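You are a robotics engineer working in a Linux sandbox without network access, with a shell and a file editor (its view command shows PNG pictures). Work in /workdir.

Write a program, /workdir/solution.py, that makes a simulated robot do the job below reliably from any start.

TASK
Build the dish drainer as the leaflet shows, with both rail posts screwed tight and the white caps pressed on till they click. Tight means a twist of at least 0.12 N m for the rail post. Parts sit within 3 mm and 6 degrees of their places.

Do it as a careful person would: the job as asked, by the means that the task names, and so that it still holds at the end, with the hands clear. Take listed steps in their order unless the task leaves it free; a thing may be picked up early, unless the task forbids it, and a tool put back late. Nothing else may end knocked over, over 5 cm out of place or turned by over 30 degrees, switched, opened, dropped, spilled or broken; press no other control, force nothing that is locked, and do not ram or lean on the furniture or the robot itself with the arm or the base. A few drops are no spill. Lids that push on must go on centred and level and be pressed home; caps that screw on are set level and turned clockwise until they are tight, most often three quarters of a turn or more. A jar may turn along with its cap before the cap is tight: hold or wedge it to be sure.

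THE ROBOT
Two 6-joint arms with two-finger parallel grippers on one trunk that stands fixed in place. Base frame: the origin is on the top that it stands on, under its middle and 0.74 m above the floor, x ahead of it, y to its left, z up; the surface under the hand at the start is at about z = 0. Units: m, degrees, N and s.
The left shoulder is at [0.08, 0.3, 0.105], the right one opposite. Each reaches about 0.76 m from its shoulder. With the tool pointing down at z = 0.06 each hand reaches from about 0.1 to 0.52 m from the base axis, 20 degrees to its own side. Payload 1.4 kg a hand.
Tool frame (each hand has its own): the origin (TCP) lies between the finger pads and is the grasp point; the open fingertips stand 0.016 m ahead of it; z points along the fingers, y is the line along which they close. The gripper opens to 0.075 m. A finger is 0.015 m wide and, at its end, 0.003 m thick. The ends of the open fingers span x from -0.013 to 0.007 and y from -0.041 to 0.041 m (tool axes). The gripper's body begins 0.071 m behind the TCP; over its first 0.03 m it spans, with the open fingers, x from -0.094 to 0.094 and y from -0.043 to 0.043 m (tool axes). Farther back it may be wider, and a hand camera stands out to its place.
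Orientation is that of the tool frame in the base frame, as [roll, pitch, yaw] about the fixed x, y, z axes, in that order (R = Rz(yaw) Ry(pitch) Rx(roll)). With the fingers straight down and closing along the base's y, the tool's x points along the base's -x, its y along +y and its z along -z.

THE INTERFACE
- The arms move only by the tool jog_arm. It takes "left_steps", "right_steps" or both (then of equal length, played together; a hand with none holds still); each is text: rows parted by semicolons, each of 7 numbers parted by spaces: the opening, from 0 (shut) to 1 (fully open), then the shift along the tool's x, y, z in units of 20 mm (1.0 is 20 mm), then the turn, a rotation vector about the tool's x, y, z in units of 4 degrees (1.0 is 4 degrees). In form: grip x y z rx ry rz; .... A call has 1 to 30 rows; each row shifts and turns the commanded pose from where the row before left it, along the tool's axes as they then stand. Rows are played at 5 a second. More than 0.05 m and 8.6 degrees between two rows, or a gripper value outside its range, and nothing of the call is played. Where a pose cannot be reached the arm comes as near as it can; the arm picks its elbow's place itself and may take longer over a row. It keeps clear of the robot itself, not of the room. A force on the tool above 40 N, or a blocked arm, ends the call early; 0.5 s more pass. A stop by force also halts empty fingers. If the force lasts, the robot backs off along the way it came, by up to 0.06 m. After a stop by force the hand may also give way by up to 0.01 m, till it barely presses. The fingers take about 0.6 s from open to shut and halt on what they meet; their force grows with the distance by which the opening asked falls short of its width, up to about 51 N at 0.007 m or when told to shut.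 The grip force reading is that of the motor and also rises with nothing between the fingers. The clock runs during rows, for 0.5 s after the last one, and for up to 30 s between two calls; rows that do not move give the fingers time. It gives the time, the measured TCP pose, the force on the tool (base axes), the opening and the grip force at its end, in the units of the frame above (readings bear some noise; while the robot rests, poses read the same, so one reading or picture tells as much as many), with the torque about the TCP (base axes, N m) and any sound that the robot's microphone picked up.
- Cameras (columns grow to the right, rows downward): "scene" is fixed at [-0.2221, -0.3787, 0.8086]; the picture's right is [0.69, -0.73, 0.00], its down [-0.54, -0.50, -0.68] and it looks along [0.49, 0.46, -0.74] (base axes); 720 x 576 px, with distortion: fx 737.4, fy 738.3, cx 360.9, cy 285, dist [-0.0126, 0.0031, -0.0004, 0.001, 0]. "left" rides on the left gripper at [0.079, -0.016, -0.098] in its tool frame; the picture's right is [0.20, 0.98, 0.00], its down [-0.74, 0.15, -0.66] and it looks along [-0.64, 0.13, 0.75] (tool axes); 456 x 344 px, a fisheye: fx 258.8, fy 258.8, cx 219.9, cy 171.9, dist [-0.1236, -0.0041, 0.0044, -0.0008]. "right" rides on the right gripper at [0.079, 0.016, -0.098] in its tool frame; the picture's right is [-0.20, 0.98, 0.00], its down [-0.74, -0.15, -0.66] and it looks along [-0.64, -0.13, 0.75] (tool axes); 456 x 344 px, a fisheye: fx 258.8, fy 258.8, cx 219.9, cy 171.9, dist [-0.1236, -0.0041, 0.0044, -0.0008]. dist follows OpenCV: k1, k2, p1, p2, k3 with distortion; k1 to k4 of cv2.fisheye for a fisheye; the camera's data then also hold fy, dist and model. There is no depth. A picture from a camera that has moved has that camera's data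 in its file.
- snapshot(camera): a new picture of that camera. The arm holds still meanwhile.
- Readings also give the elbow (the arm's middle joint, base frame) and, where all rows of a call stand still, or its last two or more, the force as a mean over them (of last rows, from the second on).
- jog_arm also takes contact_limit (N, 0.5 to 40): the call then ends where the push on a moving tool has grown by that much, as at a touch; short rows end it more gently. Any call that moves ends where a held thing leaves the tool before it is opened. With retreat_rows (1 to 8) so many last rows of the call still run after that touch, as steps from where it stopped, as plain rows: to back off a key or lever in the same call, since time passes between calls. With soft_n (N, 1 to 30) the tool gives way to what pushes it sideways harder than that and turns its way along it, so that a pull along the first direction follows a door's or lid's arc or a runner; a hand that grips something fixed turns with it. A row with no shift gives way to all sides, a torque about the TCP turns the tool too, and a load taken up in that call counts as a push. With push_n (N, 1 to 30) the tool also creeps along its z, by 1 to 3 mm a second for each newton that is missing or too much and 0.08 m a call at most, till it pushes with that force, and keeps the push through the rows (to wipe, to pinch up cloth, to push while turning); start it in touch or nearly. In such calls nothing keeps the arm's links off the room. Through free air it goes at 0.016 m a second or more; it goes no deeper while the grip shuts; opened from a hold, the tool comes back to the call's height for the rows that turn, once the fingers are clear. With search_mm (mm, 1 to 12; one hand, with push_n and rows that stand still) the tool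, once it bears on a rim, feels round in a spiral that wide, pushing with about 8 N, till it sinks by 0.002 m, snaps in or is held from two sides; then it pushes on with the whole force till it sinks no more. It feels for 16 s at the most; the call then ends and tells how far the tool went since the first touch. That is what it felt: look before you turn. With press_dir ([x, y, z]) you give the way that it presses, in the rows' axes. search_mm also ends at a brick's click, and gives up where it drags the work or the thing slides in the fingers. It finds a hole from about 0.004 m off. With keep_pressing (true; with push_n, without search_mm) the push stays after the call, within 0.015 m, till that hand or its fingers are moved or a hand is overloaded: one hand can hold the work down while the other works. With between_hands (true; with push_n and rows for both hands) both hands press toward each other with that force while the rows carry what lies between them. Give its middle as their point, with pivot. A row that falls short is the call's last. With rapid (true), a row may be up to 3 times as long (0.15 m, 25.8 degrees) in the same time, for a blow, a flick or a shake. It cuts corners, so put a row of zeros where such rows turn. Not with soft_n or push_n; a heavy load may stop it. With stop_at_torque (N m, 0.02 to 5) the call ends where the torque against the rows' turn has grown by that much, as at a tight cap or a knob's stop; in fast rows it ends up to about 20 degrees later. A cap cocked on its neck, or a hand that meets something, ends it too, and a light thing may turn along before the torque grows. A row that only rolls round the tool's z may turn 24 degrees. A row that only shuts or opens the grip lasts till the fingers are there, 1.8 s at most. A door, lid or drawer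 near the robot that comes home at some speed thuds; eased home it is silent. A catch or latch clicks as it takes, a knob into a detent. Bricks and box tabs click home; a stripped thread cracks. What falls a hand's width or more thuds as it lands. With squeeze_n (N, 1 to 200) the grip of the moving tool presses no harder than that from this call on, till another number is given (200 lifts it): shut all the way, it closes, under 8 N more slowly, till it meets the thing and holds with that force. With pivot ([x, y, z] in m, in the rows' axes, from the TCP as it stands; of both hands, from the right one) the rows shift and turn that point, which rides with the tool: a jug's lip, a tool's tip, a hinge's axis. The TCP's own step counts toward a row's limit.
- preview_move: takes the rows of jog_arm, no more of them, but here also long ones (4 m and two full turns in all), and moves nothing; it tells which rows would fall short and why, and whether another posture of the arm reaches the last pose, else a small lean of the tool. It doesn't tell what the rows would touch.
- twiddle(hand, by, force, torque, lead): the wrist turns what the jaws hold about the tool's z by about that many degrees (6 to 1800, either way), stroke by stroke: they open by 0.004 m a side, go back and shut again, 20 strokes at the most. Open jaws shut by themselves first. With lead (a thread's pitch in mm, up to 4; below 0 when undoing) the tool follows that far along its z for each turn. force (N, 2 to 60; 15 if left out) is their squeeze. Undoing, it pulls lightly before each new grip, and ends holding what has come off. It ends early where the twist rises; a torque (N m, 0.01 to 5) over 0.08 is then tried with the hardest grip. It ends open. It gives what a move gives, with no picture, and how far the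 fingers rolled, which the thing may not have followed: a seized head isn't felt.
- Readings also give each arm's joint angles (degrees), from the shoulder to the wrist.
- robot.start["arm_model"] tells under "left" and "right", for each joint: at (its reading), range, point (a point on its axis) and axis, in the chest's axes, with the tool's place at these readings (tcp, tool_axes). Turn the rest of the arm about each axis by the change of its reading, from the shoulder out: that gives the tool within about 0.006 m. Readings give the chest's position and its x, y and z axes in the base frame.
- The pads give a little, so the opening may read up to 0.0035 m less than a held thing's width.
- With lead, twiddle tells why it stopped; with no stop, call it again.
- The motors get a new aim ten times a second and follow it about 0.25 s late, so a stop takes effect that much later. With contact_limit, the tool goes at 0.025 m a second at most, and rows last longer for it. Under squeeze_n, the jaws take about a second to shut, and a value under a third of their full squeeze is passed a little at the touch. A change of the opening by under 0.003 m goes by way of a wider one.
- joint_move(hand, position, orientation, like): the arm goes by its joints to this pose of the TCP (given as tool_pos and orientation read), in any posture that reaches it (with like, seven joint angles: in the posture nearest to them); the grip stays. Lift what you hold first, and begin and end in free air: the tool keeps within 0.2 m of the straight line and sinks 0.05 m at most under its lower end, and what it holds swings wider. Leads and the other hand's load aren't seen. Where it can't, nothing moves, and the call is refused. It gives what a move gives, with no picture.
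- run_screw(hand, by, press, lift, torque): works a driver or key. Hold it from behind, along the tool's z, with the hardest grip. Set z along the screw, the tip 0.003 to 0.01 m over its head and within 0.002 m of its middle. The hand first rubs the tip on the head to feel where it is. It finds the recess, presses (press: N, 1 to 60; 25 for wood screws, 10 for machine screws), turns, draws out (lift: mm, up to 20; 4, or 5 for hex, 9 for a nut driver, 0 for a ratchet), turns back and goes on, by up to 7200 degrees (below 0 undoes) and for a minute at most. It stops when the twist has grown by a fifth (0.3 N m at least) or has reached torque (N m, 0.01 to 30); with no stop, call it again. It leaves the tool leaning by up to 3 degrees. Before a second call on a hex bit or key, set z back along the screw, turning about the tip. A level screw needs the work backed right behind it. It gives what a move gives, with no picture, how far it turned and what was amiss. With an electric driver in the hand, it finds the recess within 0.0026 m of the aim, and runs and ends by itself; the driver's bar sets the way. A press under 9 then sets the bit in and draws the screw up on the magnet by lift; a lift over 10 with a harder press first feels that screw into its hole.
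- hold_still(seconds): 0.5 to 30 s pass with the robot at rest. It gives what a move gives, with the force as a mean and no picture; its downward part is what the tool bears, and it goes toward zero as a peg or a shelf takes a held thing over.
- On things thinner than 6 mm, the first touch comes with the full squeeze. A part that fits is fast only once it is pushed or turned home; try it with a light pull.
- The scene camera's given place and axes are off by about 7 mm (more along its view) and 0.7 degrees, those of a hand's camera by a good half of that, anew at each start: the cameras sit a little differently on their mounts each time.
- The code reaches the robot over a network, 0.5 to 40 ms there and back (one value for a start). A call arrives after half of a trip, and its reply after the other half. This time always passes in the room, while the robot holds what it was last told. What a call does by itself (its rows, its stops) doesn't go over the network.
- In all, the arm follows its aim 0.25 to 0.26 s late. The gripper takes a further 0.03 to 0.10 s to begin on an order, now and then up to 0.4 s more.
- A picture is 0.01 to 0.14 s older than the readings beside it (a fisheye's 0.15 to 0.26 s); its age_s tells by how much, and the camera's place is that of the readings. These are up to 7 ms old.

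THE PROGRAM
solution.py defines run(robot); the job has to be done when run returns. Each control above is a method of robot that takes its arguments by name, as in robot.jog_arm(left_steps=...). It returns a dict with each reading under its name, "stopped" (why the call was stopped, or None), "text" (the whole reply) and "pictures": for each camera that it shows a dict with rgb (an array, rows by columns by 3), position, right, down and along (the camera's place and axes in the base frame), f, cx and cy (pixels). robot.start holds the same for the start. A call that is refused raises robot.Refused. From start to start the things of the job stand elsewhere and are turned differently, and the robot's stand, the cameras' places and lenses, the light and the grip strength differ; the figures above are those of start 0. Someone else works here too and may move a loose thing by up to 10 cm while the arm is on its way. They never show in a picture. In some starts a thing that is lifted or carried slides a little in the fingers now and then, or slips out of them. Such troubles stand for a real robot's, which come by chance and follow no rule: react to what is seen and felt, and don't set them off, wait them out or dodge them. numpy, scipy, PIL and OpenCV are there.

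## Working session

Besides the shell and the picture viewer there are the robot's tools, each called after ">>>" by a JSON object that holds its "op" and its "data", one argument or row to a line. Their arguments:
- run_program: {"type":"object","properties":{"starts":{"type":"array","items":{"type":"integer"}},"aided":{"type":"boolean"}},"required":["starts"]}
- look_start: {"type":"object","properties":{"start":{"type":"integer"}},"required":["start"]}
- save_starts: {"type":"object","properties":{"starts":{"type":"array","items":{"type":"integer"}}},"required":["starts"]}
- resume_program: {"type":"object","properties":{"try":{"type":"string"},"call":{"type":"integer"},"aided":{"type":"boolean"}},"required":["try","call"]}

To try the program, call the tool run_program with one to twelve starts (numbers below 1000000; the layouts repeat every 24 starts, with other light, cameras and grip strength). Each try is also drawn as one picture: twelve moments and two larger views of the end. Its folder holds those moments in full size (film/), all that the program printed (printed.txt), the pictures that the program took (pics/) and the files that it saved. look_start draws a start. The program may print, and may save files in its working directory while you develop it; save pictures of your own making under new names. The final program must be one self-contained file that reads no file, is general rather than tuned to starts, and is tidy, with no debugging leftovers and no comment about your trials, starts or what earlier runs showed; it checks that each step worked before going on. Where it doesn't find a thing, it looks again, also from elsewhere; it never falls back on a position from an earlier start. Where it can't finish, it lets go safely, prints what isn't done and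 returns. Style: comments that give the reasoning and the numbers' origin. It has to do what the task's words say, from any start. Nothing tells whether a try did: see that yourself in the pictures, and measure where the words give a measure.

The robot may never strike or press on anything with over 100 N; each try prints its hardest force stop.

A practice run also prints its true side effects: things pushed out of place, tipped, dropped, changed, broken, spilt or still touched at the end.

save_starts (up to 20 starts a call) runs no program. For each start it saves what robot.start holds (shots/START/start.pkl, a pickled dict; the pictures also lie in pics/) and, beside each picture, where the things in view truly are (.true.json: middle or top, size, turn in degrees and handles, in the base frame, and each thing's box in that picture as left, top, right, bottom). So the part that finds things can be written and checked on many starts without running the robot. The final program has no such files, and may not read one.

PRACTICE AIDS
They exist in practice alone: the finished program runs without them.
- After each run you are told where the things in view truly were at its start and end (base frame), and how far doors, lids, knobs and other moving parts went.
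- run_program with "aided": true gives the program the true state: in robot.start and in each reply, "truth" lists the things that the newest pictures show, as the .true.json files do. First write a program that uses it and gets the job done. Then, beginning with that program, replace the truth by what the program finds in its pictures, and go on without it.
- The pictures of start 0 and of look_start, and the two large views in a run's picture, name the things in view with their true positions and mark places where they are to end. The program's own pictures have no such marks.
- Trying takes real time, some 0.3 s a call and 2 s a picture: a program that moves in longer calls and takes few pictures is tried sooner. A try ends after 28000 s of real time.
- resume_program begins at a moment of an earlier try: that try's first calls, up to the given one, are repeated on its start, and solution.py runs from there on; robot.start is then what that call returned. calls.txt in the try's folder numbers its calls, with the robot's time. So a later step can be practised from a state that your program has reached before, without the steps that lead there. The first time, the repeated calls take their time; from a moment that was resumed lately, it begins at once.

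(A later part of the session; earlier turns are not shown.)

```bash
cd /workdir && cat src/10_geom.py src/30_arm.py
```

```text
from collections import namedtuple
from contextlib import contextmanager, suppress
from itertools import islice, product

import cv2
import numpy as np
from scipy.ndimage import distance_transform_edt, map_coordinates
from scipy.sparse.csgraph import dijkstra
from scipy.spatial.transform import Rotation

MM = 0.001
DEG = np.pi / 180
EX, EY, EZ = np.eye(3)


# ---------------------------------------------------------------- geometry
# Poses are 4 x 4 matrices; every helper also takes stacks of them.

def norm(v):
    return np.linalg.norm(v, axis=-1)


def unit(v):
    return v / (norm(v)[..., None] + 1e-12)


def wrap(angle):
    return (angle + np.pi) % (2 * np.pi) - np.pi


def ramp(values, low, high):
    return np.clip((values - low) / (high - low), 0, 1)


def pose(position=(0, 0, 0), turn=np.eye(3)):
    position, turn = np.asarray(position, float), np.asarray(turn, float)
    T = np.zeros(np.broadcast_shapes(position.shape[:-1], turn.shape[:-2]) + (4, 4))
    T[..., :3, :3], T[..., :3, 3], T[..., 3, 3] = turn, position, 1
    return T


def shift(x=0.0, y=0.0, z=0.0):
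    return pose(np.stack(np.broadcast_arrays(x, y, z), -1))


def spin(axis, angle):
    """A turn about the x (0), y (1) or z (2) axis."""
    i, j = (axis + 1) % 3, (axis + 2) % 3
    T = np.tile(np.eye(4), np.shape(angle) + (1, 1))
    T[..., i, i] = T[..., j, j] = np.cos(angle)
    T[..., j, i] = np.sin(angle)
    T[..., i, j] = -T[..., j, i]
    return T


def nudge(v):
    """The pose of six numbers: a shift, then a rotation vector."""
    return pose(v[:3], cv2.Rodrigues(np.array(v[3:6], float))[0])


def turn_of(T):
    return Rotation.from_matrix(T[..., :3, :3]).as_rotvec()


def inverse(T):
    back = np.swapaxes(T[..., :3, :3], -1, -2)
    return pose(-(back @ T[..., :3, 3:])[..., 0], back)


def apply(T, points):
    points = np.asarray(points, float)
    if points.ndim == 1:
        return T[..., :3, :3] @ points + T[..., :3, 3]
    return points @ np.swapaxes(T[..., :3, :3], -1, -2) + T[..., None, :3, 3]


def flat_pose(x, y, yaw, z=0.0):
    return shift(x, y, z) @ spin(2, yaw)


def yaw_of(T):
    return np.arctan2(T[..., 1, 0], T[..., 0, 0])


def circle(radius, count, z=0.0):
    a = np.arange(count) * 2 * np.pi / count
    return np.stack([radius * np.cos(a), radius * np.sin(a), np.full(count, z)], -1)


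def grid(*axes):
    return np.stack(np.meshgrid(*axes, indexing="ij"), -1).reshape(-1, len(axes))


def jacobian(function, x, step=1e-6):
    value = function(x)
    return value, np.stack([(function(x + step * e) - value) / step for e in np.eye(len(x))], -1)


# ---------------------------------------------------------------- the arms
# Joints here: azimuth, shoulder, elbow, wrist pitch, side tilt (0 when straight), roll.

DOWN = pose(turn=np.diag([-1.0, 1.0, -1.0]))
MAX_OPENING = 75 * MM
LINK_RADIUS, LINK_BALLS = 45 * MM, 9
PARKED = np.array([0, -25, 45, 70, 0, 0]) * DEG     # the hand high over its own side of the table
# Each joint is a spring toward its aim (N m per radian). Friction holds it back by a fixed angle and by a share of its
# load, as if a force acted at the hand's middle; a little of the hand's weight is not carried; damping holds a joint
# back by a share of what it covers in a row. All of this comes from comparing aims with readings.
STIFFNESS = np.array([80, 80, 80, 10, 10, 10.0])
FRICTION = np.array([0.32, 0.0, 0.05, 0.45, 0.62, 0.55]) * DEG
LOAD_FRICTION, SAG = np.array([0, 4.1, 4.1, 1.0, 1.0, 0]), 0.45      # N
HAND_MIDDLE = np.array([-0.04, 0, -0.11])
LAG = np.array([0.3, 0.3, 0.3, 0.75, 0.75, 0.75])
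TURN_BACK = np.array([0.35, 0.9, 0.9, 0.8, 0.8, 0.8])      # the share of its friction at which a joint turns back
# One finger's edges in mm (tool x, distance from its pad's face, tool z), fitted to hand camera pictures:
# down the sloping far side, round the tip, and up the outside of the straight near side.
FINGER = np.array([(-56.4, 2.6, -43.8), (-17.2, -0.1, -0.9), (-4.2, -0.2, 13.8), (5.2, 0.0, 14.2),
                   (7.0, 2.1, 14.7), (7.1, 7.1, -13.5), (7.1, 21.6, -48.5), (4.1, 25.8, -52.2)]) * MM
FINGER_SAMPLES = (8, 5, 2, 1, 6, 8, 3)
# What makes the true hand differ from the one that is read, with the likely size of each: joint zeros,
# sag of four joints under gravity, link lengths, the foot's place and lean, the hand's place and lean.
ERROR_SPREAD = np.r_[np.array([1, 1.5, 1.5, 2.5, 2.5, 2.5]) * DEG, [1.0 * DEG] * 4, [2 * MM] * 3,
                     [6 * MM] * 3, [0.7 * DEG] * 2, [1 * MM] * 3, [0.25 * DEG] * 2]


def tool_pose(position, azimuth, pitch):
    """The hand pointing down, then pitched so that its fingers point toward the azimuth; the jaws stay level."""
    return pose(position) @ spin(2, azimuth) @ spin(1, -np.asarray(pitch)) @ DOWN


def finger_outline(opening):
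    points, tangents, outward = [], [], []
    for side in (1, -1):
        corners = (FINGER + [0, opening / 2, 0]) * [1, side, 1]
        middle = np.array([-4 * MM, side * (opening / 2 + 4 * MM), -15 * MM])
        for a, b, count in zip(corners, corners[1:], FINGER_SAMPLES):
            points.append(np.linspace(a, b, count + 2)[1:-1])
            tangents.append(np.tile(unit(b - a), (count, 1)))
            outward.append(unit(points[-1] - middle))
    return np.concatenate(points), np.concatenate(tangents), np.concatenate(outward)


def finger_balls():
    """Balls (x, distance from the pad's face, z, radius) that cover one finger, a wedge that thickens upward."""
    levels = [(13, -6, 2.5), (6, -11, 2.5), (-2, -18, 2.7), (-10, -25, 3.3), (-19, -33, 4.7), (-30, -44, 7),
              (-43, -56, 10), (-58, -94, 13)]
    return np.array([(x, r, z, r) for z, far, r in levels
                     for x in np.linspace(far + r, 7 - r, int((7 - far - 2 * r) / max(1.8 * r, 8.5)) + 2)]) * MM


FINGER_BALLS = finger_balls()
# The rest of the hand in mm, measured in pictures of it: body, motor, cable box and the camera's stalk.
HAND_BALLS = np.array([(x, y, -74, 17) for x in (-79, -55, -32, -8) for y in (-28, 0, 28)]
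                      + [(-44, 0, z, 34) for z in (-110, -145, -180)] + [(-84, 0, -98, 18)]
                      + [(x, 0, -120, 12) for x in (0, 20, 40, 60)]) * MM


def row(step, opening):
    numbers = np.r_[min(opening / MAX_OPENING, 1), step[:3, 3] / 0.02, turn_of(step) / (4 * DEG)]
    return " ".join(f"{number:.5f}" for number in numbers)


class Setback(Exception):
    """A step did not work out; the caller may look again and retry."""


class Arm:
    """One arm: its geometry, its calibration, and the calls that move it."""

    def __init__(self, robot, side):
        self.robot, self.side = robot, side
        model = robot.start["arm_model"][side]
        points = np.array(model["point"]) + robot.start["chest position"]
        at, ranges = np.array(model["at"]) * DEG, np.array(model["range"]) * DEG
        self.foot = np.r_[points[0, :2], 0.0]
        self.shoulder = shift(norm((points[1] - points[0])[:2]), 0, points[1, 2])
        upper, fore = points[3] - points[1], points[4] - points[3]
        tilt_axis = np.array(model["axis"][5])
        wrist = points[5] + tilt_axis * (tilt_axis @ (points[4] - points[5]))
        self.lengths = np.array([norm(upper), norm(fore), norm(wrist - points[4])])
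        self.elbow_bend = np.arccos(unit(fore)[2]) - at[1] - at[3]
        self.reach = pose(np.array(model["tool_axes"]) @ (model["tcp"] - wrist + robot.start["chest position"]))
        self.limits = np.array([np.sort(ranges[0] * model["axis"][0][2]), ranges[1], ranges[3], ranges[4],
                                ranges[5] - np.pi / 2, ranges[6]])
        # Rows are poses, so keep off the straight elbow and the sideways wrist, where poses leave joints open.
        self.limits[2, 0], self.limits[4] = 12 * DEG - self.elbow_bend, (-70 * DEG, 70 * DEG)
        self.error = np.zeros(len(ERROR_SPREAD))
        self.held, self.strain, self.clicked = None, np.zeros(6), False
        self.note(robot.start)
        self.mount = inverse(self.read) @ View(robot.start["pictures"][side]).pose
        self.aim, self.opening = self.q.copy(), MAX_OPENING

    def frames(self, q, longer=np.zeros(3)):
        """Poses of the shoulder, elbow, wrist pitch joint, wrist centre and tool."""
        q, (upper, fore, hand) = np.moveaxis(np.asarray(q), -1, 0), self.lengths + longer
        shoulder = pose(self.foot) @ spin(2, q[0]) @ self.shoulder @ spin(1, q[1])
        elbow = shoulder @ shift(z=upper) @ spin(1, q[2] + self.elbow_bend)
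        knuckle = elbow @ shift(z=fore) @ spin(1, q[3] - self.elbow_bend - np.pi)
        wrist = knuckle @ shift(z=-hand)
        return shoulder, elbow, knuckle, wrist, wrist @ spin(0, q[4]) @ spin(2, q[5]) @ DOWN @ self.reach

    def solve(self, T):
        """The joints at which the tool reads T; not-a-number where that is out of reach."""
        W = T @ inverse(self.reach) @ DOWN
        centre = W[..., :3, 3] - self.foot
        azimuth = np.arctan2(centre[..., 1], centre[..., 0])
        R = spin(2, -azimuth) @ W
        lean = np.arctan2(R[..., 0, 2], R[..., 2, 2])
        tilt, roll = -np.arcsin(np.clip(R[..., 1, 2], -1, 1)), np.arctan2(R[..., 1, 0], R[..., 1, 1])
        upper, fore, hand = self.lengths
        out = norm(centre[..., :2]) + hand * np.sin(lean) - self.shoulder[0, 3]
        up = centre[..., 2] + hand * np.cos(lean) - self.shoulder[2, 3]
        cosine = (out ** 2 + up ** 2 - upper ** 2 - fore ** 2) / (2 * upper * fore)
        bend = np.arccos(np.where(np.abs(cosine) < 1, cosine, np.nan))
        shoulder = np.arctan2(out, up) - np.arctan2(fore * np.sin(bend), upper + fore * np.cos(bend))
        elbow = bend - self.elbow_bend
        return np.stack([azimuth, shoulder, elbow, wrap(lean + np.pi - shoulder - elbow), tilt, roll], -1)

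    def true_pose(self, q, error=None):
        """Where the tool really is when the joints read q."""
        e = self.error if error is None else error
        shoulder, elbow, knuckle, wrist, tool = self.frames(q)
        weight = apply(tool, HAND_MIDDLE)
        sag = np.zeros(np.shape(q))
        for joint, frame, axis, span in ((1, shoulder, 1, 0.3), (2, elbow, 1, 0.3), (3, knuckle, 1, 0.1),
                                         (4, wrist, 0, 0.06)):
            lever = np.cross(weight - frame[..., :3, 3], -EZ)
            sag[..., joint] = e[5 + joint] * (lever * frame[..., :3, axis]).sum(-1) / span
        stand = pose(self.foot) @ nudge(np.r_[e[13:18], 0]) @ pose(-self.foot)
        return stand @ self.frames(q + e[:6] + sag, e[10:13])[-1] @ nudge(np.r_[e[18:23], 0])

    def joints_for(self, T):
        """The joint readings that put the tool really at T."""
        wanted = T
        for _ in range(4):
            q = self.solve(wanted)
            wanted = wanted @ inverse(self.true_pose(q)) @ T
        return self.solve(wanted)

    def room(self, q):
        """The angle left to the nearest joint limit; very negative out of reach."""
        return np.nan_to_num(np.minimum(q - self.limits[:, 0], self.limits[:, 1] - q).min(-1), nan=-9.0)

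    def balls(self, q, opening):
        """Centres and radii of balls that cover the arm; those of the links come first."""
        shoulder, elbow, knuckle, wrist, _ = self.frames(q + self.error[:6])
        fingers = FINGER_BALLS + [0, opening / 2, 0, 0]
        camera = np.r_[apply(self.mount, -0.017 * EZ), 0.024]
        hand = np.r_[[camera], HAND_BALLS, fingers, fingers * [1, -1, 1, 1]]
        links = [apply(shoulder, np.outer([0.2], EZ)), apply(elbow, np.outer(np.linspace(0, self.lengths[1], 6), EZ)),
                 apply(wrist, np.outer([0.04, 0.075], EX))]
        return (np.concatenate(links + [apply(self.true_pose(q), hand[:, :3])], -2),
                np.r_[[LINK_RADIUS] * 7, 0.036, 0.036, hand[:, 3]])

    def rates(self, q, point):
        """How a point that rides with the tool shifts with each joint."""
        places = apply(self.frames(q + 1e-5 * np.eye(7, 6, -1))[-1], point)
        return (places[1:] - places[0]).T / 1e-5

    def give(self, point):
        """How far a point of the tool gives way for each newton on it, as a matrix in base axes."""
        rates = self.rates(self.q, point)
        return rates @ (rates / STIFFNESS).T

    @property
    def pose(self):
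        return self.true_pose(self.q)

    def note(self, reply):
        turn = Rotation.from_euler("xyz", reply[self.side + "_orientation"], degrees=True).as_matrix()
        self.read = pose(reply[self.side + "_tool_pos"], turn)
        self.q = self.solve(self.read)
        self.width = reply[self.side + "_gripper_width"]
        self.twist = reply[self.side + "_wrist_torque"][2]
        self.posture = reply[self.side + "_joint angles"]
        self.clicked |= "snap" in (reply.get("heard") or "")
        self.force, self.reply = np.array(reply[self.side + "_ft_force"]), reply  # trace
        return reply

    def grips(self, kind):
        """Whether the shut jaws stand as far apart as such a thing is wide; the pads give by about 1.5 mm."""
        return abs(self.width + 1.5 * MM - kind.width) < 3 * MM

    def rows(self, path, opening=None):
        """The jog rows that lead the aim through these joint angles, one row for each unless it is too long."""
        if opening is not None:
            self.opening = opening
        rows = []
        for q in path:
            step = inverse(self.frames(self.aim)[-1]) @ self.frames(q)[-1]
            count = int(max(norm(step[:3, 3]) / 0.04, norm(turn_of(step)) / (8 * DEG))) + 1
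            T = self.frames(np.linspace(self.aim, q, count + 1))[-1]
            rows += [row(step, self.opening) for step in inverse(T[:-1]) @ T[1:]]
            self.aim = np.array(q)
        return rows

    def allows(self, q, opening):
        """Asks the robot whether it would go to these joint angles, which it may refuse near its own body."""
        step = inverse(self.frames(self.aim)[-1]) @ self.frames(q)[-1]
        return "no clear posture" not in self.robot.preview_move(**{self.side + "_steps": row(step, opening)})["text"]

    def jog(self, rows, **options):
        for first in range(0, len(rows), 30):
            reply = self.note(self.robot.jog_arm(**{self.side + "_steps": ";".join(rows[first:first + 30])}, **options))
            if reply["stopped"] or "out of reach" in reply["text"]:
                self.aim, self.strain = self.q.copy(), np.zeros(6)
                raise Setback(f"the {self.side} arm was held up ({reply['stopped'] or 'out of reach'})")

    def loads(self, q):
        """By what angles friction holds each joint back there, and by what angles weight bends it."""
        lever = self.rates(q, HAND_MIDDLE)[2] / STIFFNESS
        sag = SAG * lever
        if self.held:
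            sag += self.held.kind.weight * self.rates(q, apply(self.held.local, self.held.kind.middle))[2] / STIFFNESS
        return FRICTION + LOAD_FRICTION * np.abs(lever), sag

    def within_limits(self, path, point):
        """Where a path passes the wrist's limits a little, the hand stays askew, with a point of the tool in place."""
        if self.room(path).min() < -8 * DEG:
            raise Setback(f"the {self.side} hand cannot reach there")
        kept = np.clip(path, *(self.limits + [DEG, -DEG]).T)
        for k in np.flatnonzero((kept != path).any(1)):
            rates = self.rates(kept[k], point)
            kept[k, :3] += np.linalg.pinv(rates[:, :3], 0.1) @ rates @ (path[k] - kept[k])
        return kept

    def move(self, path, opening=None, still=0, forces=np.zeros(3), point=np.zeros(3), **options):
        """Leads the joints through a path, a row for each entry, while a point of the tool pushes with these forces.

        The aims run ahead of the path by the joints' friction and lag, and by what their springs need for the force.
        """
        path, last, aims = self.within_limits(path, point), self.q, []
        way = np.clip((self.aim - self.strain - self.q) / (self.loads(self.q)[0] + 1e-6), -1, 1)
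        for q, following, force in zip(path, np.r_[path[1:], path[-1:]], np.broadcast_to(forces, (len(path), 3))):
            (friction, sag), moves = self.loads(q), np.abs(q - last) > 0.1 * DEG
            way, last = np.where(moves, np.sign(q - last), way), np.where(moves, q, last)
            self.strain = sag + force @ self.rates(q, point) / STIFFNESS
            aims.append(np.clip(q + way * friction + LAG * (following - q) + self.strain, *self.limits.T))
        self.jog(self.rows(aims + aims[-1:] * still, opening), **options)

    def settle(self, path, point):
        """Follows a path through free air, then corrects by the readings till a point of the tool is where it should be.

        A joint that has to turn back gets less than its full friction added, so that it stops short rather than beyond.
        """
        self.move(path, still=1, point=point)
        q, friction = self.within_limits(path, point)[-1], self.loads(path[-1])[0]
        for count in range(3):
            miss = q - self.q
            trace('      settle', count, self.rates(q, point) @ miss * 1000, miss / DEG)
            if norm(self.rates(q, point) @ miss * [1, 1, 0.3]) < 0.8 * MM:
                break
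            pull = np.maximum(np.sign(miss) * (self.aim - self.strain - self.q), TURN_BACK * friction)
            aim = np.where(np.abs(miss) > 0.08 * DEG, q + self.strain + np.sign(miss) * pull, self.aim)
            self.jog(self.rows([np.clip(aim, *self.limits.T)] * 2))

    def grip(self, opening, **options):
        """Sets the jaws. The springs are slackened first, or the hand would jump as it lets go."""
        self.strain = SAG * self.rates(self.q, HAND_MIDDLE)[2] / STIFFNESS
        self.jog(self.rows([self.q + self.strain]) + self.rows([self.aim] * 2, opening), **options)

    def anchor(self):
        """Sets the aim to where the arm is. Rows are relative, so the aim drifts by millimetres over many calls."""
        angles = Rotation.from_matrix(self.read[:3, :3]).as_euler("xyz", degrees=True)
        with suppress(self.robot.Refused):
            reply = self.robot.joint_move(hand=self.side, position=self.read[:3, 3].tolist(),
                                          orientation=angles.tolist(), like=self.posture)
            self.aim, self.strain = self.q.copy(), np.zeros(6)
            self.note(reply)

    def view(self, picture, width):
        """A picture of this hand's camera with the calibrated pose, and with the gripper blanked out."""
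        view = View(picture)
        view.arm, view.q, view.pose = self, self.q, self.mount
        for side in (1, -1):
            rim = (np.r_[FINGER, [(0.007, 0.028, -0.075), (-0.08, 0, -0.075)]] + [0, width / 2, 0]) * [1, side, 1]
            pad = np.array([(0.007, 0, 0.014), (0.007, 0, -0.075)]) + [0, side * width / 2, 0]
            for corners in (rim, np.r_[pad, rim[[8, 7, 6, 5, 4]]], np.r_[pad, rim[[9, 0, 1, 2]]]):
                edge = np.linspace(corners, np.roll(corners, -1, 0), 6, axis=1).reshape(-1, 3)
                polygon = [np.round(view.project(edge)).astype(np.int32)]
                cv2.polylines(cv2.fillPoly(view.open, polygon, 0), polygon, True, 0, 5)
        body = view.project(np.linspace((0.007, -0.075, -0.059), (0.007, 0.075, -0.059), 20))
        cv2.fillPoly(view.open, [np.r_[body, body[[-1, 0]] + [0, 400]].astype(np.int32)], 0)
        view.pose = self.pose @ self.mount
        return view

    def look(self):
        reply = self.robot.snapshot(camera=self.side)
        self.clicked |= "snap" in (reply.get("heard") or "")
        return self.view(reply["pictures"][self.side], self.width)

    def find_mount(self, picture):
        """Finds how the camera really sits on the hand, from where the fingers show in its picture."""
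        view = View(picture)
        view.pose = inverse(self.read) @ view.pose
        dark = -np.log(view.smooth.max(2) + 10)
        points, tangents, outward = finger_outline(self.width)

        def moved(x):
            return pose(view.eye) @ nudge(x) @ pose(-view.eye)

        shifts = grid(*[np.arange(-12, 12.1, 1.2) * MM] * 3)
        start = shifts[contrast(view, (points, tangents, outward), shifts, dark).argmax()]
        x, _, hits = fit_edges(view, lambda x: (apply(moved(x), points), tangents, outward),
                               [4 * MM] * 3 + [0.25 * DEG] * 3, dark, (3, 2, 1.5), np.r_[start, 0, 0, 0])
        if hits.mean() > 0.7:
            self.mount = inverse(moved(x)) @ view.pose
        return hits.mean() > 0.7
```

```bash
cd /workdir && cat src/50_parts.py src/60_world.py
```

```text
# ---------------------------------------------------------------- things

class Solid:
    """A box, or with no width a cylinder, round a thing's z axis; sizes in mm."""

    def __init__(self, low, high, length, width=None):
        self.round = width is None
        self.half = np.array([length, width or length, high - low]) * MM / 2
        self.middle = (low + high) * MM / 2 * EZ

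    def distance(self, points):
        p = points - self.middle
        d = np.stack([norm(p[..., :2]), np.abs(p[..., 2])], -1) - self.half[1:] if self.round else np.abs(p) - self.half
        return norm(np.maximum(d, 0)) + np.minimum(d.max(-1), 0)

    def entry(self, eye, rays, swell):
        """How far each ray runs till it meets the solid, made larger all round by swell."""
        eye, half, rays = eye - self.middle, self.half + swell, rays + 1e-9
        a, b = (-half - eye) / rays, (half - eye) / rays
        near, far = np.minimum(a, b).max(-1), np.maximum(a, b).min(-1)
        if self.round:
            square, mixed = (rays[..., :2] ** 2).sum(-1), rays[..., :2] @ eye[:2]
            root = np.sqrt(np.maximum(mixed ** 2 - square * (eye[:2] @ eye[:2] - half[0] ** 2), 0))
            near, far = np.maximum(near, (-mixed - root) / square), np.minimum(far, (root - mixed) / square)
        return np.where((near < far) & (near > 0), near, np.inf)

    def rim(self, spacing):
        if self.round:
            return circle(self.half[0], max(int(2 * np.pi * self.half[0] / spacing), 5))
        corners = np.array([(1, 1, 0), (-1, 1, 0), (-1, -1, 0), (1, -1, 0), (1, 1, 0)]) * self.half
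        return np.concatenate([np.linspace(a, b, int(norm(b - a) / spacing) + 1, endpoint=False)
                               for a, b in zip(corners, corners[1:])])

    def skin(self, spacing):
        levels = np.linspace(-1, 1, int(2 * self.half[2] / spacing) + 2) * self.half[2]
        return np.concatenate([self.rim(spacing) + self.middle + z * EZ for z in levels])

    def outline(self, eye):
        """The silhouette as the eye sees it: points, tangents, and directions that lead off the solid."""
        eye, parts = eye - self.middle, []
        spacing = np.clip(self.half.max() / 8, 4 * MM, 12 * MM)
        if self.round:
            radius, tall = self.half[1], self.half[2] * EZ
            toward, half = np.arctan2(eye[1], eye[0]), np.arccos(min(radius / norm(eye[:2]), 1))
            for spoke in spin(2, toward + np.array([half, -half]))[:, :3, 0]:
                parts.append(line_outline(radius * spoke - tall, radius * spoke + tall, spoke, spacing))
            for way in (-1, 1):
                face_shows = way * eye[2] > tall[2]
                arc = np.linspace(half, 2 * np.pi - half, 11) if face_shows else np.linspace(-half, half, 11)
                spokes = spin(2, toward + arc[1:-1])[:, :3, 0]
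                parts.append((radius * spokes + way * tall, np.cross(EZ, spokes), spokes + way * EZ))
        else:
            faces = np.r_[np.eye(3), -np.eye(3)]
            beyond = faces @ eye - np.abs(faces) @ self.half
            facing = beyond >= min(beyond.max(), 0)
            for a in faces[facing]:
                for b in faces[~facing & (faces @ a == 0)]:
                    along = np.cross(a, b)
                    parts.append(line_outline((a + b - along) * self.half, (a + b + along) * self.half, a + b, spacing))
        return placed(pose(self.middle), join(*parts))


class Kind:
    """A shape, with its origin in the middle of the face that it rests on, and its colour.

    Things whose sides look as grey as the table have a ring (height, radius) on top that stands out.
    """

    def __init__(self, name, colour, *solids, ring=None, weight=0.0):
        self.name, self.colour, self.solids, self.ring, self.weight = name, colour, solids, ring, weight
        self.round, self.half, self.middle = solids[0].round, solids[0].half, solids[0].middle
        self.width = 2 * self.half[1]
        self.low = min(s.middle[2] - s.half[2] for s in solids)
        self.high = max(s.middle[2] + s.half[2] for s in solids)

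    def skin(self, spacing=13 * MM):
        return np.concatenate([s.skin(spacing) for s in self.solids])

    def rests(self):
        """The ways it can come to rest on something level, the steadiest first."""
        side = shift(z=self.half[1]) @ spin(0, np.pi / 2) @ pose(-self.middle)
        if not self.round:
            return [pose()]
        return [pose(), side, shift(z=self.high) @ spin(0, np.pi)] if self.high < 2 * self.width else [side, pose()]

    def outline(self, T, eye, whole=True):
        eye = apply(inverse(T), eye)
        points, tangents, outward = join(*[s.outline(eye) for s in self.solids])
        # An edge counts only where the thing's other solids are neither in front of it nor behind it.
        bare = np.all([np.isinf(s.entry(eye, unit(points - eye), -0.5 * MM)) for s in self.solids], 0)
        outline = points[bare], tangents[bare], outward[bare]
        if self.ring and unit(eye - self.high * EZ)[2] > 0.15 and not (whole and self is CAP):
            z, radius = np.array(self.ring) * MM
            points, tangents, inward = hole_outline(z * EZ, radius, 32)
            sides = (outline[0][:, 2] < z - MM) & whole
            outline = join([part[sides] for part in outline], (points, tangents, inward if self is CUP else -inward))
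        if self is RAIL and whole and eye[2] > self.high:
            outline = join(outline, *[hole_outline(np.array([x, 0, self.high]), 5.75 * MM, 12) for x in (-0.1, 0.1)])
        return placed(T, outline)


# Sizes measured in calibrated close-up pictures. A post is a body, a spigot on top and a stud below.
BASE = Kind("base", "wood", Solid(0, 28, 320, 170))
POST = Kind("rail post", "wood", Solid(0, 115, 22), Solid(115, 135, 10), Solid(-13, 0, 8), weight=0.35)
RAIL = Kind("cloth rail", "dark wood", Solid(0, 16, 236, 24), weight=0.55)
CUP = Kind("cutlery cup", "steel", Solid(0, 100, 56), ring=(100, 25.5), weight=0.9)
PLATE_PEG = Kind("plate peg", "wood", Solid(0, 95, 12))
GLASS_PEG = Kind("glass peg", "dark wood", Solid(0, 135, 12))
CAP = Kind("cap", "white", Solid(0, 18, 21), Solid(18, 22, 12), ring=(18, 10.5))
LONG_HOLDER = Kind("holder of the plate pegs", "green", Solid(0, 22, 220, 89))
SHORT_HOLDER = Kind("holder of the posts", "green", Solid(0, 22, 140, 89))
LEAFLET = Kind("leaflet", "white", Solid(0, 297, 2, 420))
LEAFLET_LEAN = 28 * DEG
PEG_DEPTH, CUP_DEPTH, CAP_DEPTH = 18 * MM, 18 * MM, 12 * MM
THREAD, FIRST_TURN = 5 * MM, 45 * DEG       # a post's stud drops in freely up to its last 5 mm
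# What comes in each holder, and where its origin is.
SLOTS = {LONG_HOLDER: [(PLATE_PEG, (x, y, 6)) for x in (-90, -45, 0, 45, 90) for y in (-27, 27)],
         SHORT_HOLDER: [(GLASS_PEG, (x, 25, 6)) for x in (-50, 0, 50)] + [(POST, (x, -25, 22)) for x in (-35, 35)]}


class Thing:
    """A thing in the room; it rides with its parent, which may be another thing or an arm."""

    def __init__(self, kind, place, parent=None):
        self.kind, self.fitted = kind, False
        self.put(place, parent)

    def put(self, place, parent=None):
        self.parent, self.local = parent, place if parent is None else inverse(parent.pose) @ place

    @property
    def pose(self):
        return self.local if self.parent is None else self.parent.pose @ self.local

    @property
    def middle(self):
        return apply(self.pose, self.kind.middle)

    @property
    def skin(self):
        return apply(self.pose, self.kind.skin())


class Site(Thing):
    """A place for a part; depth is how far it goes into, or over, what it stands on."""

    def __init__(self, kind, place, parent=None, depth=0.0, final=False):
        super().__init__(kind, place, parent)
        self.depth, self.final = depth, final

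    def has(self, part):
        """Whether the part's lower end is in this place, if not yet all the way."""
        gap = (part.pose - self.pose)[:3, 3]
        return norm(gap[:2]) < (18 if self.kind is CAP else 8) * MM and abs(gap[2]) < self.depth - 5 * MM and part.pose[2, 2] > 0.9


def sites(stand):
    """The places in a holder, or those on the base in the leaflet's order.

    Within a step of the leaflet, the order keeps what is already fitted out of the hand's way.
    """
    def ordered(holes, direction):
        return [HOLES[k] for k in sorted(holes, key=lambda k: apply(stand.pose, HOLES[k]) @ direction)]

    if stand.kind is not BASE:
        return [Site(kind, stand.pose @ pose(np.array(at) * MM), stand, stand.kind.high - at[2] * MM - kind.low)
                for kind, at in SLOTS[stand.kind]]
    steps = [(POST, ordered(POST_HOLES, -EY), 0, -POST.low),
             (RAIL, [HOLES[POST_HOLES].mean(0)], 2 * POST.half[2], POST.high - 2 * POST.half[2]),
             (CUP, [RECESS], -CUP_DEPTH, CUP_DEPTH),
             (PLATE_PEG, ordered(BACK_ROW, EY) + ordered(FRONT_ROW, EY), -PEG_DEPTH, PEG_DEPTH),
             (GLASS_PEG, ordered(GLASS_HOLES, -EX), -PEG_DEPTH, PEG_DEPTH),
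             (CAP, ordered(GLASS_HOLES, -EX), GLASS_PEG.high - PEG_DEPTH - CAP_DEPTH, CAP_DEPTH)]
    return [Site(kind, stand.pose @ pose(hole + z * EZ), stand, depth, True)
            for kind, holes, z, depth in steps for hole in holes]


def obstacle(place, *sizes):
    return Thing(Kind("obstacle", None, Solid(*sizes)), place)


def limbs(arm, q=PARKED):
    """An arm as three plain obstacles: upper arm, forearm and hand."""
    shoulder, elbow, _, _, tool = arm.frames(q)
    return [obstacle(shoulder, -45, 300, 95), obstacle(elbow @ shift(x=-0.02), -30, 290, 120),
            obstacle(tool, -215, 16, 220, 110)]


# ---------------------------------------------------------------- the room, and ways through it

# Friction and lag leave a travelling hand up to about a centimetre off its path.
CLEARANCE = 18 * MM
FAR = 40 * MM
# About how far the hand's outer parts go when a joint turns by a radian.
JOINT_SWEEP = np.array([0.35, 0.35, 0.3, 0.22, 0.18, 0.1])


def sweep(a, b):
    return norm((a - b) * JOINT_SWEEP)


def wall(y):
    return obstacle(shift(y=y + 0.5), 0, 2000, 3000, 1000)


class World:
    """All that is known to be in the room, and how to move the arms among it."""

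    def __init__(self, robot):
        self.arms = [Arm(robot, side) for side in ("left", "right")]
        self.random = np.random.default_rng(0)
        self.table = obstacle(pose(), -100, 0, 3000, 3000)
        # The robot's own fixed parts: a mast that leans back between the arms, and each arm's foot and plate.
        mast = shift(z=0.1) @ spin(1, -27 * DEG)
        self.things = [self.table, obstacle(pose(), 0, 120, 110), obstacle(mast, 0, 700, 96)]
        for arm in self.arms:
            self.things += [obstacle(pose(arm.foot), 0, 130, 100), obstacle(pose(arm.foot), 0, 6, 74, 204)]
        # By its own readings, the robot also refuses to enter at least these spaces (mapped with preview_move).
        self.barred = self.things[1:3] + [obstacle(pose(arm.foot), *sizes) for arm in self.arms
                                          for sizes in ((0, 66, 78, 218), (50, 135, 122))]
        # Space that the arms keep out of until they have looked: all that is lower than the tallest part,
        # the far side where the leaflet stands, and all to the left of where the left arm starts.
        self.unseen = [obstacle(pose(), 0, 165, 3000, 3000), wall(0.39),
                       obstacle(shift(x=0.39) @ spin(1, LEAFLET_LEAN) @ shift(x=0.2), 0, 300, 400, 3000)]

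    def of(self, *kinds):
        return [thing for thing in self.things if thing.kind in kinds]

    def add(self, thing):
        self.things.append(thing)
        return thing

    @contextmanager
    def without(self, *things):
        """Takes things out of the room for a while, so that they hide nothing."""
        everything, self.things = self.things, [thing for thing in self.things if thing not in things]
        yield
        self.things = everything

    def other(self, arm):
        return self.arms[1 - self.arms.index(arm)]

    def distances(self, points, things, within):
        """The distance from each point to the nearest of these things, or about `within` if that is less."""
        flat = points.reshape(-1, 3)
        x, y, z = np.ascontiguousarray(flat.T)
        least, most, nearest = flat.min(0), flat.max(0), np.full(len(flat), within)
        for thing in things:
            T = thing.pose
            for solid in thing.kind.solids:
                middle, half = apply(T, solid.middle), np.abs(T[:3, :3]) @ solid.half + within
                if (middle - half < most).all() and (middle + half > least).all():
                    near = np.flatnonzero((np.abs(z - middle[2]) < half[2]) & (np.abs(y - middle[1]) < half[1]))
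                    near = near[np.abs(x[near] - middle[0]) < half[0]]
                    nearest[near] = np.minimum(nearest[near], solid.distance((flat[near] - T[:3, 3]) @ T[:3, :3]))
        return nearest.reshape(points.shape[:-1])

    def around(self, arm, ignore=()):
        """What an arm must keep off. One arm works at a time, and the other is parked meanwhile."""
        things = [thing for thing in self.things if thing is not arm.held and thing not in ignore]
        return things + self.unseen + limbs(self.other(arm))

    def gaps(self, arm, q, opening, ignore=()):
        """The free space round each of the arm's balls, for each row of joint angles."""
        centres, radii = arm.balls(q, opening)
        gaps = self.distances(centres, self.around(arm, ignore), LINK_RADIUS + FAR)
        shoulder, *_, tool = arm.frames(q)
        hand = apply(tool @ inverse(arm.true_pose(q)), centres[:, LINK_BALLS:])
        upper = apply(inverse(shoulder), hand)
        upper[..., 2] -= np.clip(upper[..., 2], 0, arm.lengths[0])
        upper = norm(upper) - LINK_RADIUS
        upper[:, 1:1 + len(HAND_BALLS)] -= 12 * MM
        gaps[:, LINK_BALLS:] = np.min([gaps[:, LINK_BALLS:], upper, self.distances(hand, self.barred, LINK_RADIUS + FAR)], 0)
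        return np.minimum(gaps - radii, FAR)

    def clearance(self, arm, q):
        """The least free space round the arm and what it holds."""
        gaps = self.gaps(arm, q, max(arm.width, arm.opening)).min(1)
        if arm.held:
            skin = apply(arm.true_pose(q) @ arm.held.local, arm.held.kind.skin())
            gaps = np.minimum(gaps, self.distances(skin, self.around(arm), FAR).min(1))
        return gaps

    def depths(self, eye, rays, things, swell=0.0):
        """How far each ray runs till it meets one of these things."""
        depths = np.full(rays.shape[:-1], np.inf)
        for thing in things:
            T = thing.pose
            for solid in thing.kind.solids:
                depths = np.minimum(depths, solid.entry((eye - T[:3, 3]) @ T[:3, :3], rays @ T[:3, :3], swell))
        return depths

    def shaft(self, arm, q):
        """The way straight up from these joints to where there is room, and the clearance along it."""
        rises = np.arange(0, 0.15, 0.005)
        path = arm.joints_for(shift(z=rises[1:]) @ arm.true_pose(q))
        path = np.r_[[q], path[np.cumprod(arm.room(path) > 2 * DEG) > 0]]
        gaps = np.maximum(self.clearance(arm, path), 0)
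        free = np.cumprod(gaps > np.minimum(np.maximum.accumulate(gaps), 5 * MM) - 2 * MM)
        count = 1 + np.where(free, np.minimum(gaps, CLEARANCE) - 0.02 * rises[:len(gaps)], -1).argmax()
        return path[:count], gaps[:count]

    def route(self, arm, goal):
        """A free way to the goal, and the clearance along it.

        The shortest way over random stopovers, most of them higher up, is checked leg by leg;
        a blocked leg is struck out and the search repeated.
        """
        ends = np.array([arm.q, goal])
        tight = self.clearance(arm, ends)
        if tight[1] < 0:
            raise Setback(f"there is no room for the {arm.side} hand")

        def surplus(q, wanted):
            # The ends may be in tight places; from there the demand grows gradually.
            gaps = self.clearance(arm, q)
            return gaps, gaps - np.minimum((tight - 2 * MM + growth * sweep(q[:, None], ends)).min(1), wanted)

        for count, wanted, growth in ((0, CLEARANCE, 0.15), (60, CLEARANCE, 0.15), (300, CLEARANCE / 2, 0.1),
                                      (900, CLEARANCE / 3, 0.03)):
            share = np.clip(self.random.uniform(-0.4, 1.4, (count, 1)), 0, 1)
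            size = self.random.uniform(0.15, 1, (count, 1)) ** (1 + count / 600) * min(1 + count / 300, 2.5)
            stray = size * DEG * self.random.normal([0, -22, 0, 0, 0, 0], [6, 8 + count / 60, 14, 14, 10, 10], (count, 6))
            nodes = np.clip(ends[0] + share * (ends[1] - ends[0]) + stray, *(arm.limits + [4 * DEG, -4 * DEG]).T)
            nodes = np.r_[ends, nodes[surplus(nodes, wanted + 5 * MM)[1] > 0] if count else nodes]
            lengths, legs = sweep(nodes[:, None], nodes) + 0.04, {}
            for _ in range(1 + count):
                before, chain = dijkstra(lengths, indices=1, return_predecessors=True)[1], [0]
                while before[chain[-1]] >= 0:
                    chain.append(before[chain[-1]])
                if len(chain) == 1:
                    break
                for i, j in zip(chain, chain[1:]):
                    if (i, j) not in legs:
                        q = np.linspace(nodes[i], nodes[j], int(sweep(nodes[i], nodes[j]) / 0.012) + 3)
                        gaps, spare = surplus(q, wanted)
                        if spare.min() < 0:
                            lengths[i, j] = lengths[j, i] = 0
                            break
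                        legs[i, j] = q, gaps
                else:
                    return join(*[legs[leg] for leg in zip(chain, chain[1:])])
        raise Setback(f"there is no free way for the {arm.side} hand")

    @staticmethod
    def paced(arm, q, gaps):
        """Cuts a way into rows that stay under jog_arm's limits, and are shorter where there is little room."""
        T = arm.frames(q)[-1]
        steps = inverse(T[:-1]) @ T[1:]
        rows = np.max([norm(steps[:, :3, 3]) / 0.036, norm(turn_of(steps)) / (7 * DEG),
                       np.abs(np.diff(q, axis=0)).max(1) / (9 * DEG)], 0)
        clock = np.r_[0, np.cumsum(rows / np.clip(0.12 + 1.3 * gaps[1:] / FAR, 0.12, 1))]
        # Half and quarter rows at the ends keep the hand from swinging past its goal.
        times = np.cumsum(np.r_[0.5, np.ones(int(clock[-1])), 0.5, 0.25, 0.1])
        times *= clock[-1] / times[-1]
        return np.stack([np.interp(times, clock, angles) for angles in q.T], -1)

    def rise(self, arm):
        path, gaps = self.shaft(arm, arm.q)
        if len(path) > 1:
            arm.move(self.paced(arm, path, gaps))

    def park(self, arm):
        if sweep(arm.q, PARKED) > 0.02:
            self.rise(arm)
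            arm.move(self.paced(arm, *self.route(arm, PARKED)))

    def go(self, arm, goal, opening=None):
        """Brings an arm up, across, and down to rest at the goal; the other one first withdraws."""
        self.rise(arm)
        self.park(self.other(arm))
        arm.anchor()
        arm.opening = arm.opening if arm.held else opening
        path, gaps = self.shaft(arm, goal)
        arm.move(self.paced(arm, *join(self.route(arm, path[-1]), (path[::-1], gaps[::-1]))), still=2)
```

```bash
cd /workdir && cat src/80_plan.py src/90_job.py
```

```text
# ---------------------------------------------------------------- choosing grasps

PAD = np.array([-1, 0, 8]) * MM                                 # the middle of the pads' ends, in tool axes
FINGERTIPS = np.array([(7, 0, 16), (-5, 0, 16), (-56, 0, -43)]) * MM
PLAY = 19 * MM          # how much wider than a part the jaws open; the cup leaves no more
NARROW_PLAY = 10 * MM   # the same where there is no room for that
HOVER = 14 * MM         # how high the fingers, or a part's lower end, wait while the camera looks
# Where a part may be gripped (x and z in mm).
GRIPS = {POST: [(0, z) for z in (97, 82, 67, 52)], CUP: [(0, 86), (0, 74)], CAP: [(0, 10)],
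         PLATE_PEG: [(0, z) for z in (80, 66, 52)], GLASS_PEG: [(0, z) for z in (119, 102, 85, 68)],
         RAIL: [(x, 10) for x in range(-100, 101, 25)]}
# The lean with which a part is offered to its hole, and the axis of that lean.
LEANS = {POST: (1, 12 * DEG), PLATE_PEG: (1, 12 * DEG), GLASS_PEG: (1, 12 * DEG), CAP: (1, 12 * DEG),
         CUP: (1, 6 * DEG), RAIL: (0, 10 * DEG)}
STROKE_STEP = 7.5 * DEG
GOOD, RELAY_COST = 5.0, 1.0     # a cost that needs no bettering, and the cost of setting a part down on the way


def grasps(kind):
    """Tool poses in the part's frame, and their costs.

    A hand that points down presses best. The pads let a part turn at about 0.25 N m, so a short lever is safest.
    """
    rank, pitch = grid(np.arange(len(GRIPS[kind])), np.arange(-86, 95 + 45 * (kind is CAP), 8) * DEG).T
    x, z = np.array(GRIPS[kind])[rank.astype(int)].T * MM
    lever = np.abs(x) + z - z.min()
    return tool_pose(np.stack([x, 0 * x, z], -1), 0, pitch) @ pose(-PAD), 25 * lever + 2 * (pitch - 15 * DEG) ** 2


def twins(kind, place):
    """All the poses in which a part looks the same."""
    turns = spin(2, np.arange(0, 360, 12 if kind.round else 180) * DEG)
    if kind in (PLATE_PEG, GLASS_PEG) and place[2, 2] < 0.8:
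        turns = np.r_[turns, shift(z=kind.high) @ spin(1, np.pi) @ turns]
    return place @ turns


def clear_above(part, tools):
    """How far these tool poses have to rise for the fingers to hover over a part, and not to put a low one in the shade."""
    return max(part.skin[:, 2].max() + HOVER, 55 * MM * (part.kind is CAP)) - apply(tools, FINGERTIPS)[..., 2].min(-1)


def leaning(kind, share):
    """A lean about the middle of the part's lower end."""
    axis, angle = LEANS[kind]
    return shift(z=kind.low) @ spin(axis, share * angle) @ shift(z=-kind.low)


def drag_of(kind, leant):
    """The level direction in which a leaning part is dragged: toward its lean, or against it if it has the hole."""
    return unit(leant[..., :3, 2] * [1, 1, 0]) * (-1 if kind in (CAP, RAIL) else 1)


# One pick and place: the part's pose to grasp it by, the tool's pose in that frame, and the jaws' opening.
Carry = namedtuple("Carry", "part arm place hold opening site")


class Planner:
    """Finds an arm and a grasp that suit both where a part is and where it goes."""

    def __init__(self, world):
        self.world, self.shunned = world, []

    def shun(self, arm, q):
        """Makes a stance that has failed, and those like it, dearer."""
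        self.shunned.append((arm, q))

    def strain(self, arm, tools, opening, ignore=()):
        """A cost for each tool pose that grows as room and joint travel run out; infinite where they have."""
        q = arm.joints_for(tools)
        room, cost = arm.room(q), np.full(len(tools), np.inf)
        able = room > 2.5 * DEG
        if able.any():
            gaps = self.world.gaps(arm, q[able], opening, ignore)
            gaps[:, :-2 * len(FINGER_BALLS)] -= 6 * MM     # only the fingers' place is known to a millimetre or two
            least = gaps.min(1)
            cost[able] = (np.where(least > MM, 10 * np.exp(-least / (3 * MM)), np.inf) + 0.03 * np.exp(-gaps / 0.01).sum(1)
                          + 4 * np.exp(-room[able] / (4 * DEG)) + 0.8 * q[able, 4] ** 2 + 0.1 * q[able, 5] ** 2
                          + sum(3 * np.exp(-(sweep(q[able], bad) / 0.04) ** 2) for who, bad in self.shunned if who is arm))
        return cost

    def stances(self, arm, part, site, holds, play=PLAY):
        """For each grasp the best way to take the part (site is the part) or to set it down at a site.

        Gives the costs, the part's poses, and the sides (1 or -1) toward which it has room to lean.
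        """
        kind, places = part.kind, twins(part.kind, site.pose)
        # In a tight spot the hand may come at a slant; the jaws then roll a low part square to themselves.
        slant = 0.45 if play < PLAY else 0.2
        if play < PLAY and kind in (RAIL, CAP):
            rolls = pose(kind.middle) @ spin(0, np.array([0, -16, 16]) * DEG) @ pose(-kind.middle)
            places = (places[:, None] @ rolls).reshape(-1, 4, 4)
        hold, turn = grid(np.arange(len(holds)), np.arange(len(places))).T
        tools, width = places[turn] @ holds[hold], kind.width
        low = np.maximum(site.skin[:, 2].min() + 8 * MM - apply(tools, FINGERTIPS)[..., 2].min(1), 0)
        cost = np.where((np.abs(tools[:, 2, 1]) < slant) & (tools[:, 2, 2] < 0) & (low < 16 * MM)
                        & (arm.room(arm.solve(tools)) > -5 * DEG), 0, np.inf)
        ignore, side = [] if site is part else [part], np.ones(len(tools))

        def strain(poses, opening, ignore):
            costs, live = cost.copy(), np.isfinite(cost)
            if live.any():
                costs[live] = np.maximum(cost[live], self.strain(arm, poses[live], opening, ignore))
            return costs

        top = clear_above(site, tools)
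        for rise in (top, low, (low + top) / 2):
            cost = strain(shift(z=rise) @ tools, width + play, ignore)
        cost = strain(shift(z=low) @ tools, width, [part])
        if site is not part and site.final and kind is POST:
            cost = strain(shift(z=5 * MM) @ places[turn] @ spin(2, -FIRST_TURN) @ holds[hold], width + play, ignore)
        if site is not part and site.depth:
            others, both = [t for t in self.world.around(arm, ignore) if t.kind is not BASE and t is not site.parent], []
            for way in (1, -1):
                leant = shift(z=site.depth + HOVER / 2) @ places @ leaning(kind, way)
                free = self.world.distances(apply(leant, kind.skin()), others, FAR).min(1) > 3 * MM
                # A part follows the soft wrist well when it is drawn toward it, and badly when it is pushed ahead of it.
                wrist = unit((leant[turn] @ holds[hold] @ inverse(arm.reach) - leant[turn])[:, :3, 3])
                pushed = 5 * np.maximum(-(wrist * drag_of(kind, leant[turn])).sum(1), 0)
                both.append(np.where(free[turn], strain(leant[turn] @ holds[hold], width, ignore) + pushed, np.inf))
            cost, side = np.min(both, 0), 1 - 2 * np.argmin(both, 0)
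        # The camera should see the part from just above the place, and its lower end when it is in the hand.
        spot = apply(site.pose, kind.middle)
        rays = (shift(z=top) @ tools @ arm.mount)[:, :3, 3] - spot
        cost = cost + 1.5 * (self.world.depths(spot, unit(rays), self.world.around(arm, [part]), 4 * MM) < norm(rays))
        cost = cost + 15 * tools[:, 2, 1] ** 2
        ends = unit(apply(inverse(holds @ arm.mount), kind.low * EZ))
        cost = cost + 4 * ramp(np.arccos(ends[hold, 2]), 28 * DEG, 40 * DEG) * (site is not part and site.depth > 0)
        best = cost.reshape(len(holds), -1).argmin(1) + np.arange(len(holds)) * len(places)
        return cost[best], places[turn[best]], side[best]

    def swing(self, post):
        """The arm and the tool poses, in the post's frame, of the longest clockwise stroke that has room."""
        holds, best = grasps(POST)[0], (0, None, None)
        holds = holds[:len(holds) // len(GRIPS[POST])]
        turns = spin(2, -np.arange(0, 2 * np.pi, STROKE_STEP))
        for arm in self.world.arms:
            for hold in holds:
                tools = post.pose @ turns @ hold
                strain = np.max([self.strain(arm, shift(z=rise) @ tools, POST.width + PLAY, [post])
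                                 for rise in (0, clear_above(post, tools))], 0)
                for first in np.flatnonzero(strain < 4):
                    stroke = np.roll(np.arange(len(turns)), -first)[:25]
                    stroke = stroke[np.cumprod(strain[stroke] < 4) > 0]
                    # The more the hand points down, the more it turns by its wrist alone, and the less it shoves.
                    worth = len(stroke) * (1 - 0.5 * abs(hold[0, 2])) - strain[stroke].mean()
                    if worth > best[0] and len(stroke) > 4:
                        best = worth, arm, turns[stroke] @ hold
        if not best[1]:
            raise Setback("there is no room to turn the post")
        return best[1:]

    def relays(self, part):
        """Places where a part can be left to be taken anew: free holes that it stands in, or free spots of the table."""
        world, kind = self.world, part.kind
        places = [Site(kind, base.pose @ pose(HOLES[k]), base, -POST.low)
                  for base in world.of(BASE) for k in (*FRONT_ROW, *BACK_ROW) if kind is POST]
        places.sort(key=lambda site: norm(site.middle[:2]))
        places += [site for holder in world.of(*SLOTS) for site in sites(holder) if site.kind is kind]
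        spots = world.random.uniform([0.12, -0.22, -np.pi], [0.32, 0.28, np.pi], (300, 3))
        rest = kind.rests()[int(kind in (CUP, CAP) and part.pose[2, 2] < -0.5)]
        places += [Site(kind, flat_pose(*spot) @ rest) for spot in spots]

        def free(site):
            others = [thing for thing in world.things if thing not in (part, world.table, site.parent)]
            return world.distances(site.skin, others, FAR).min() > 15 * MM and norm(site.middle - part.middle) > 0.01

        return islice(filter(free, places), 60)

    def choose(self, parts, goal):
        """The cheapest carry that brings one of the parts to the goal, or to a place from which it can get there."""
        kind, arms, offers, starts = goal.kind, self.world.arms, [], {}
        holds, liking = grasps(kind)
        held = parts[0].parent in arms
        if held:
            holds, liking = np.r_[[inverse(parts[0].local)], holds], np.r_[0, liking]
        ends = {arm: liking + self.stances(arm, parts[0], goal, holds)[0] for arm in arms}

        def offer(start, site, onward):
            (part, arm, play), (costs, places) = start, starts[start]
            k = (costs + onward).argmin()
            offers.append(((costs + onward)[k], Carry(part, arm, places[k], holds[k], kind.width + play, site)))

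        def best():
            return min(offers, key=lambda each: each[0])

        for play, part in product((PLAY, NARROW_PLAY), parts):
            for arm in arms:
                if held:
                    costs, places = np.where((np.arange(len(holds)) == 0) & (arm.held is part), 0, np.inf), [None] * len(holds)
                else:
                    costs, places, _ = self.stances(arm, part, part, holds, play)
                starts[part, arm, play] = costs + 1.5 * (play < PLAY), places
                offer((part, arm, play), goal, ends[arm])
            if best()[0] < GOOD:
                break
        part = min(starts, key=lambda start: (starts[start][0] + liking).min())[0]
        able = [start for start in starts if start[0] is part and np.isfinite(starts[start][0]).any()]
        if best()[0] > GOOD and able:
            for count, site in enumerate(self.relays(part)):
                there = {arm: self.stances(arm, part, site, holds)[0] for arm in arms}
                rest = RELAY_COST * (1 if site.depth else 3) + min((there[arm] + ends[arm]).min() for arm in arms)
                for start in able:
                    offer(start, site, liking + there[start[1]] + rest)
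                if best()[0] < GOOD + RELAY_COST + 0.5 * count:
                    break
        self.cost = best()[0]  # trace
        if np.isinf(best()[0]):
            trace('no plan', [round(float(s[0].min()), 1) for s in starts.values()], [round(float(e.min()), 1) for e in ends.values()])
            raise Setback(f"no grasp brings the {kind.name} to its place")
        return best()[1]

    def plan(self, parts, goal):
        """The cheapest carry whose grasp the robot itself allows."""
        for _ in range(30):
            carry = self.choose(parts, goal)
            if carry.arm.held:
                return carry
            self.world.park(self.world.other(carry.arm))
            q = carry.arm.joints_for(carry.place @ carry.hold)
            if carry.arm.allows(q, carry.opening + 6 * MM):
                return carry
            trace('  refused', carry.arm.side, q / DEG)
            self.shun(carry.arm, q)
        raise Setback(f"the {goal.kind.name} lies too close to the robot")


# ---------------------------------------------------------------- the job

TRIES = 12      # for each step; a regrasp, or a part that is found elsewhere, also takes one


class Job:
    def __init__(self, robot):
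        self.robot, self.world = robot, World(robot)
        for arm in self.world.arms:
            arm.find_mount(robot.start["pictures"][arm.side])
        self.eyes = Eyes(self.world, robot.start["pictures"])
        self.survey, self.planner = Survey(self.world, self.eyes), Planner(self.world)
        self.fitter = Fitter(self.world, self.eyes, self.survey, self.planner)

    def persist(self, step, *arguments):
        """Repeats a step till it tells that it is done; after a setback, it goes on from how things are then."""
        self.planner.shunned, self.survey.vouched = [], []
        for _ in range(TRIES):
            try:
                self.regroup()
                if step(*arguments):
                    return True
            except (Setback, self.robot.Refused, np.linalg.LinAlgError) as setback:
                trace('SETBACK')
                print(f"Setback: {setback}.")
                for arm in self.world.arms:
                    self.planner.shun(arm, arm.q)
        return False

    def regroup(self):
        """Frees the hands of what they are not meant to hold, and looks for what has slipped out or is in doubt."""
        for arm in self.world.arms:
            part = arm.held
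            if part and not arm.grips(part.kind):
                print(f"The {part.kind.name} has slipped out of the {arm.side} hand.")
                arm.held = None
                part.put(part.pose)
                self.world.things.remove(part)
                self.survey.doubted.append(part)
            if not arm.held and not arm.opening:
                arm.grip(arm.width + PLAY)
        self.survey.resolve()

    def advance(self, goal):
        """Carries a part to the goal, or nearer to it; tells whether it is fitted."""
        world, fitter = self.world, self.fitter
        parts = [part for part in world.of(goal.kind) if not part.fitted]
        if not parts:
            self.survey.locate(Thing(goal.kind, goal.pose))
            return False
        # What is in a hand, or on the base but not fitted, comes first; else the parts near the robot do.
        parts.sort(key=lambda part: norm(part.middle[:2] - [0.15, 0.05]))
        parts = ([part for part in parts if part.parent in world.arms]
                 or [part for part in parts if part.parent is goal.parent or world.distances(part.skin, [goal.parent], FAR).min() < 2 * MM]
                 or parts)
        part, arm = parts[0], None
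        if not (goal.kind is POST and part.parent is goal.parent and goal.has(part)):
            carry = self.planner.plan(parts, goal)
            part, arm = carry.part, carry.arm
            trace(goal.kind.name, arm.side, 'pitch', np.arctan2(carry.hold[0, 2], -carry.hold[2, 2]) / DEG, 'cost', self.planner.cost, part.middle * 1000, 'to', carry.site.middle * 1000, 't', arm.reply['clock'])
            if not arm.held and not fitter.take(carry):
                return False
            fitter.place(arm, carry.site)
            if carry.site is not goal:
                return False
        if goal.kind is POST:
            fitter.screw(part)
        else:
            fitter.confirm(arm, part)
        part.fitted = True
        for arm in world.arms:
            arm.clicked = False
        return True

    def withdraw(self):
        """Puts down what is still in a hand, and takes the hands away."""
        for arm in sorted(self.world.arms, key=lambda arm: -sweep(arm.q, PARKED)):
            if arm.held:
                self.fitter.put_down(arm)
            self.world.park(arm)
        return True

    def build(self):
        """Gives the names of the parts that are not fitted."""
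        if not self.survey.base and not self.persist(self.survey.first_look):
            return ["all parts"]
        goals = sites(self.survey.base)
        for count, goal in enumerate(goals):
            if skip(self, goal): continue  # trace
            checkpoint(self)  # trace
            if count and (goal.kind is not goals[count - 1].kind or goal.kind in (POST, CAP)):
                self.persist(self.survey.review)
            if not self.persist(self.advance, goal):
                return [goal.kind.name for goal in goals[count:]]
        return []


def run(robot):
    job = Job(robot)
    missing = job.build()
    job.persist(job.withdraw)
    print(f"Not fitted: {', '.join(missing)}." if missing else "The dish drainer is built.")
```

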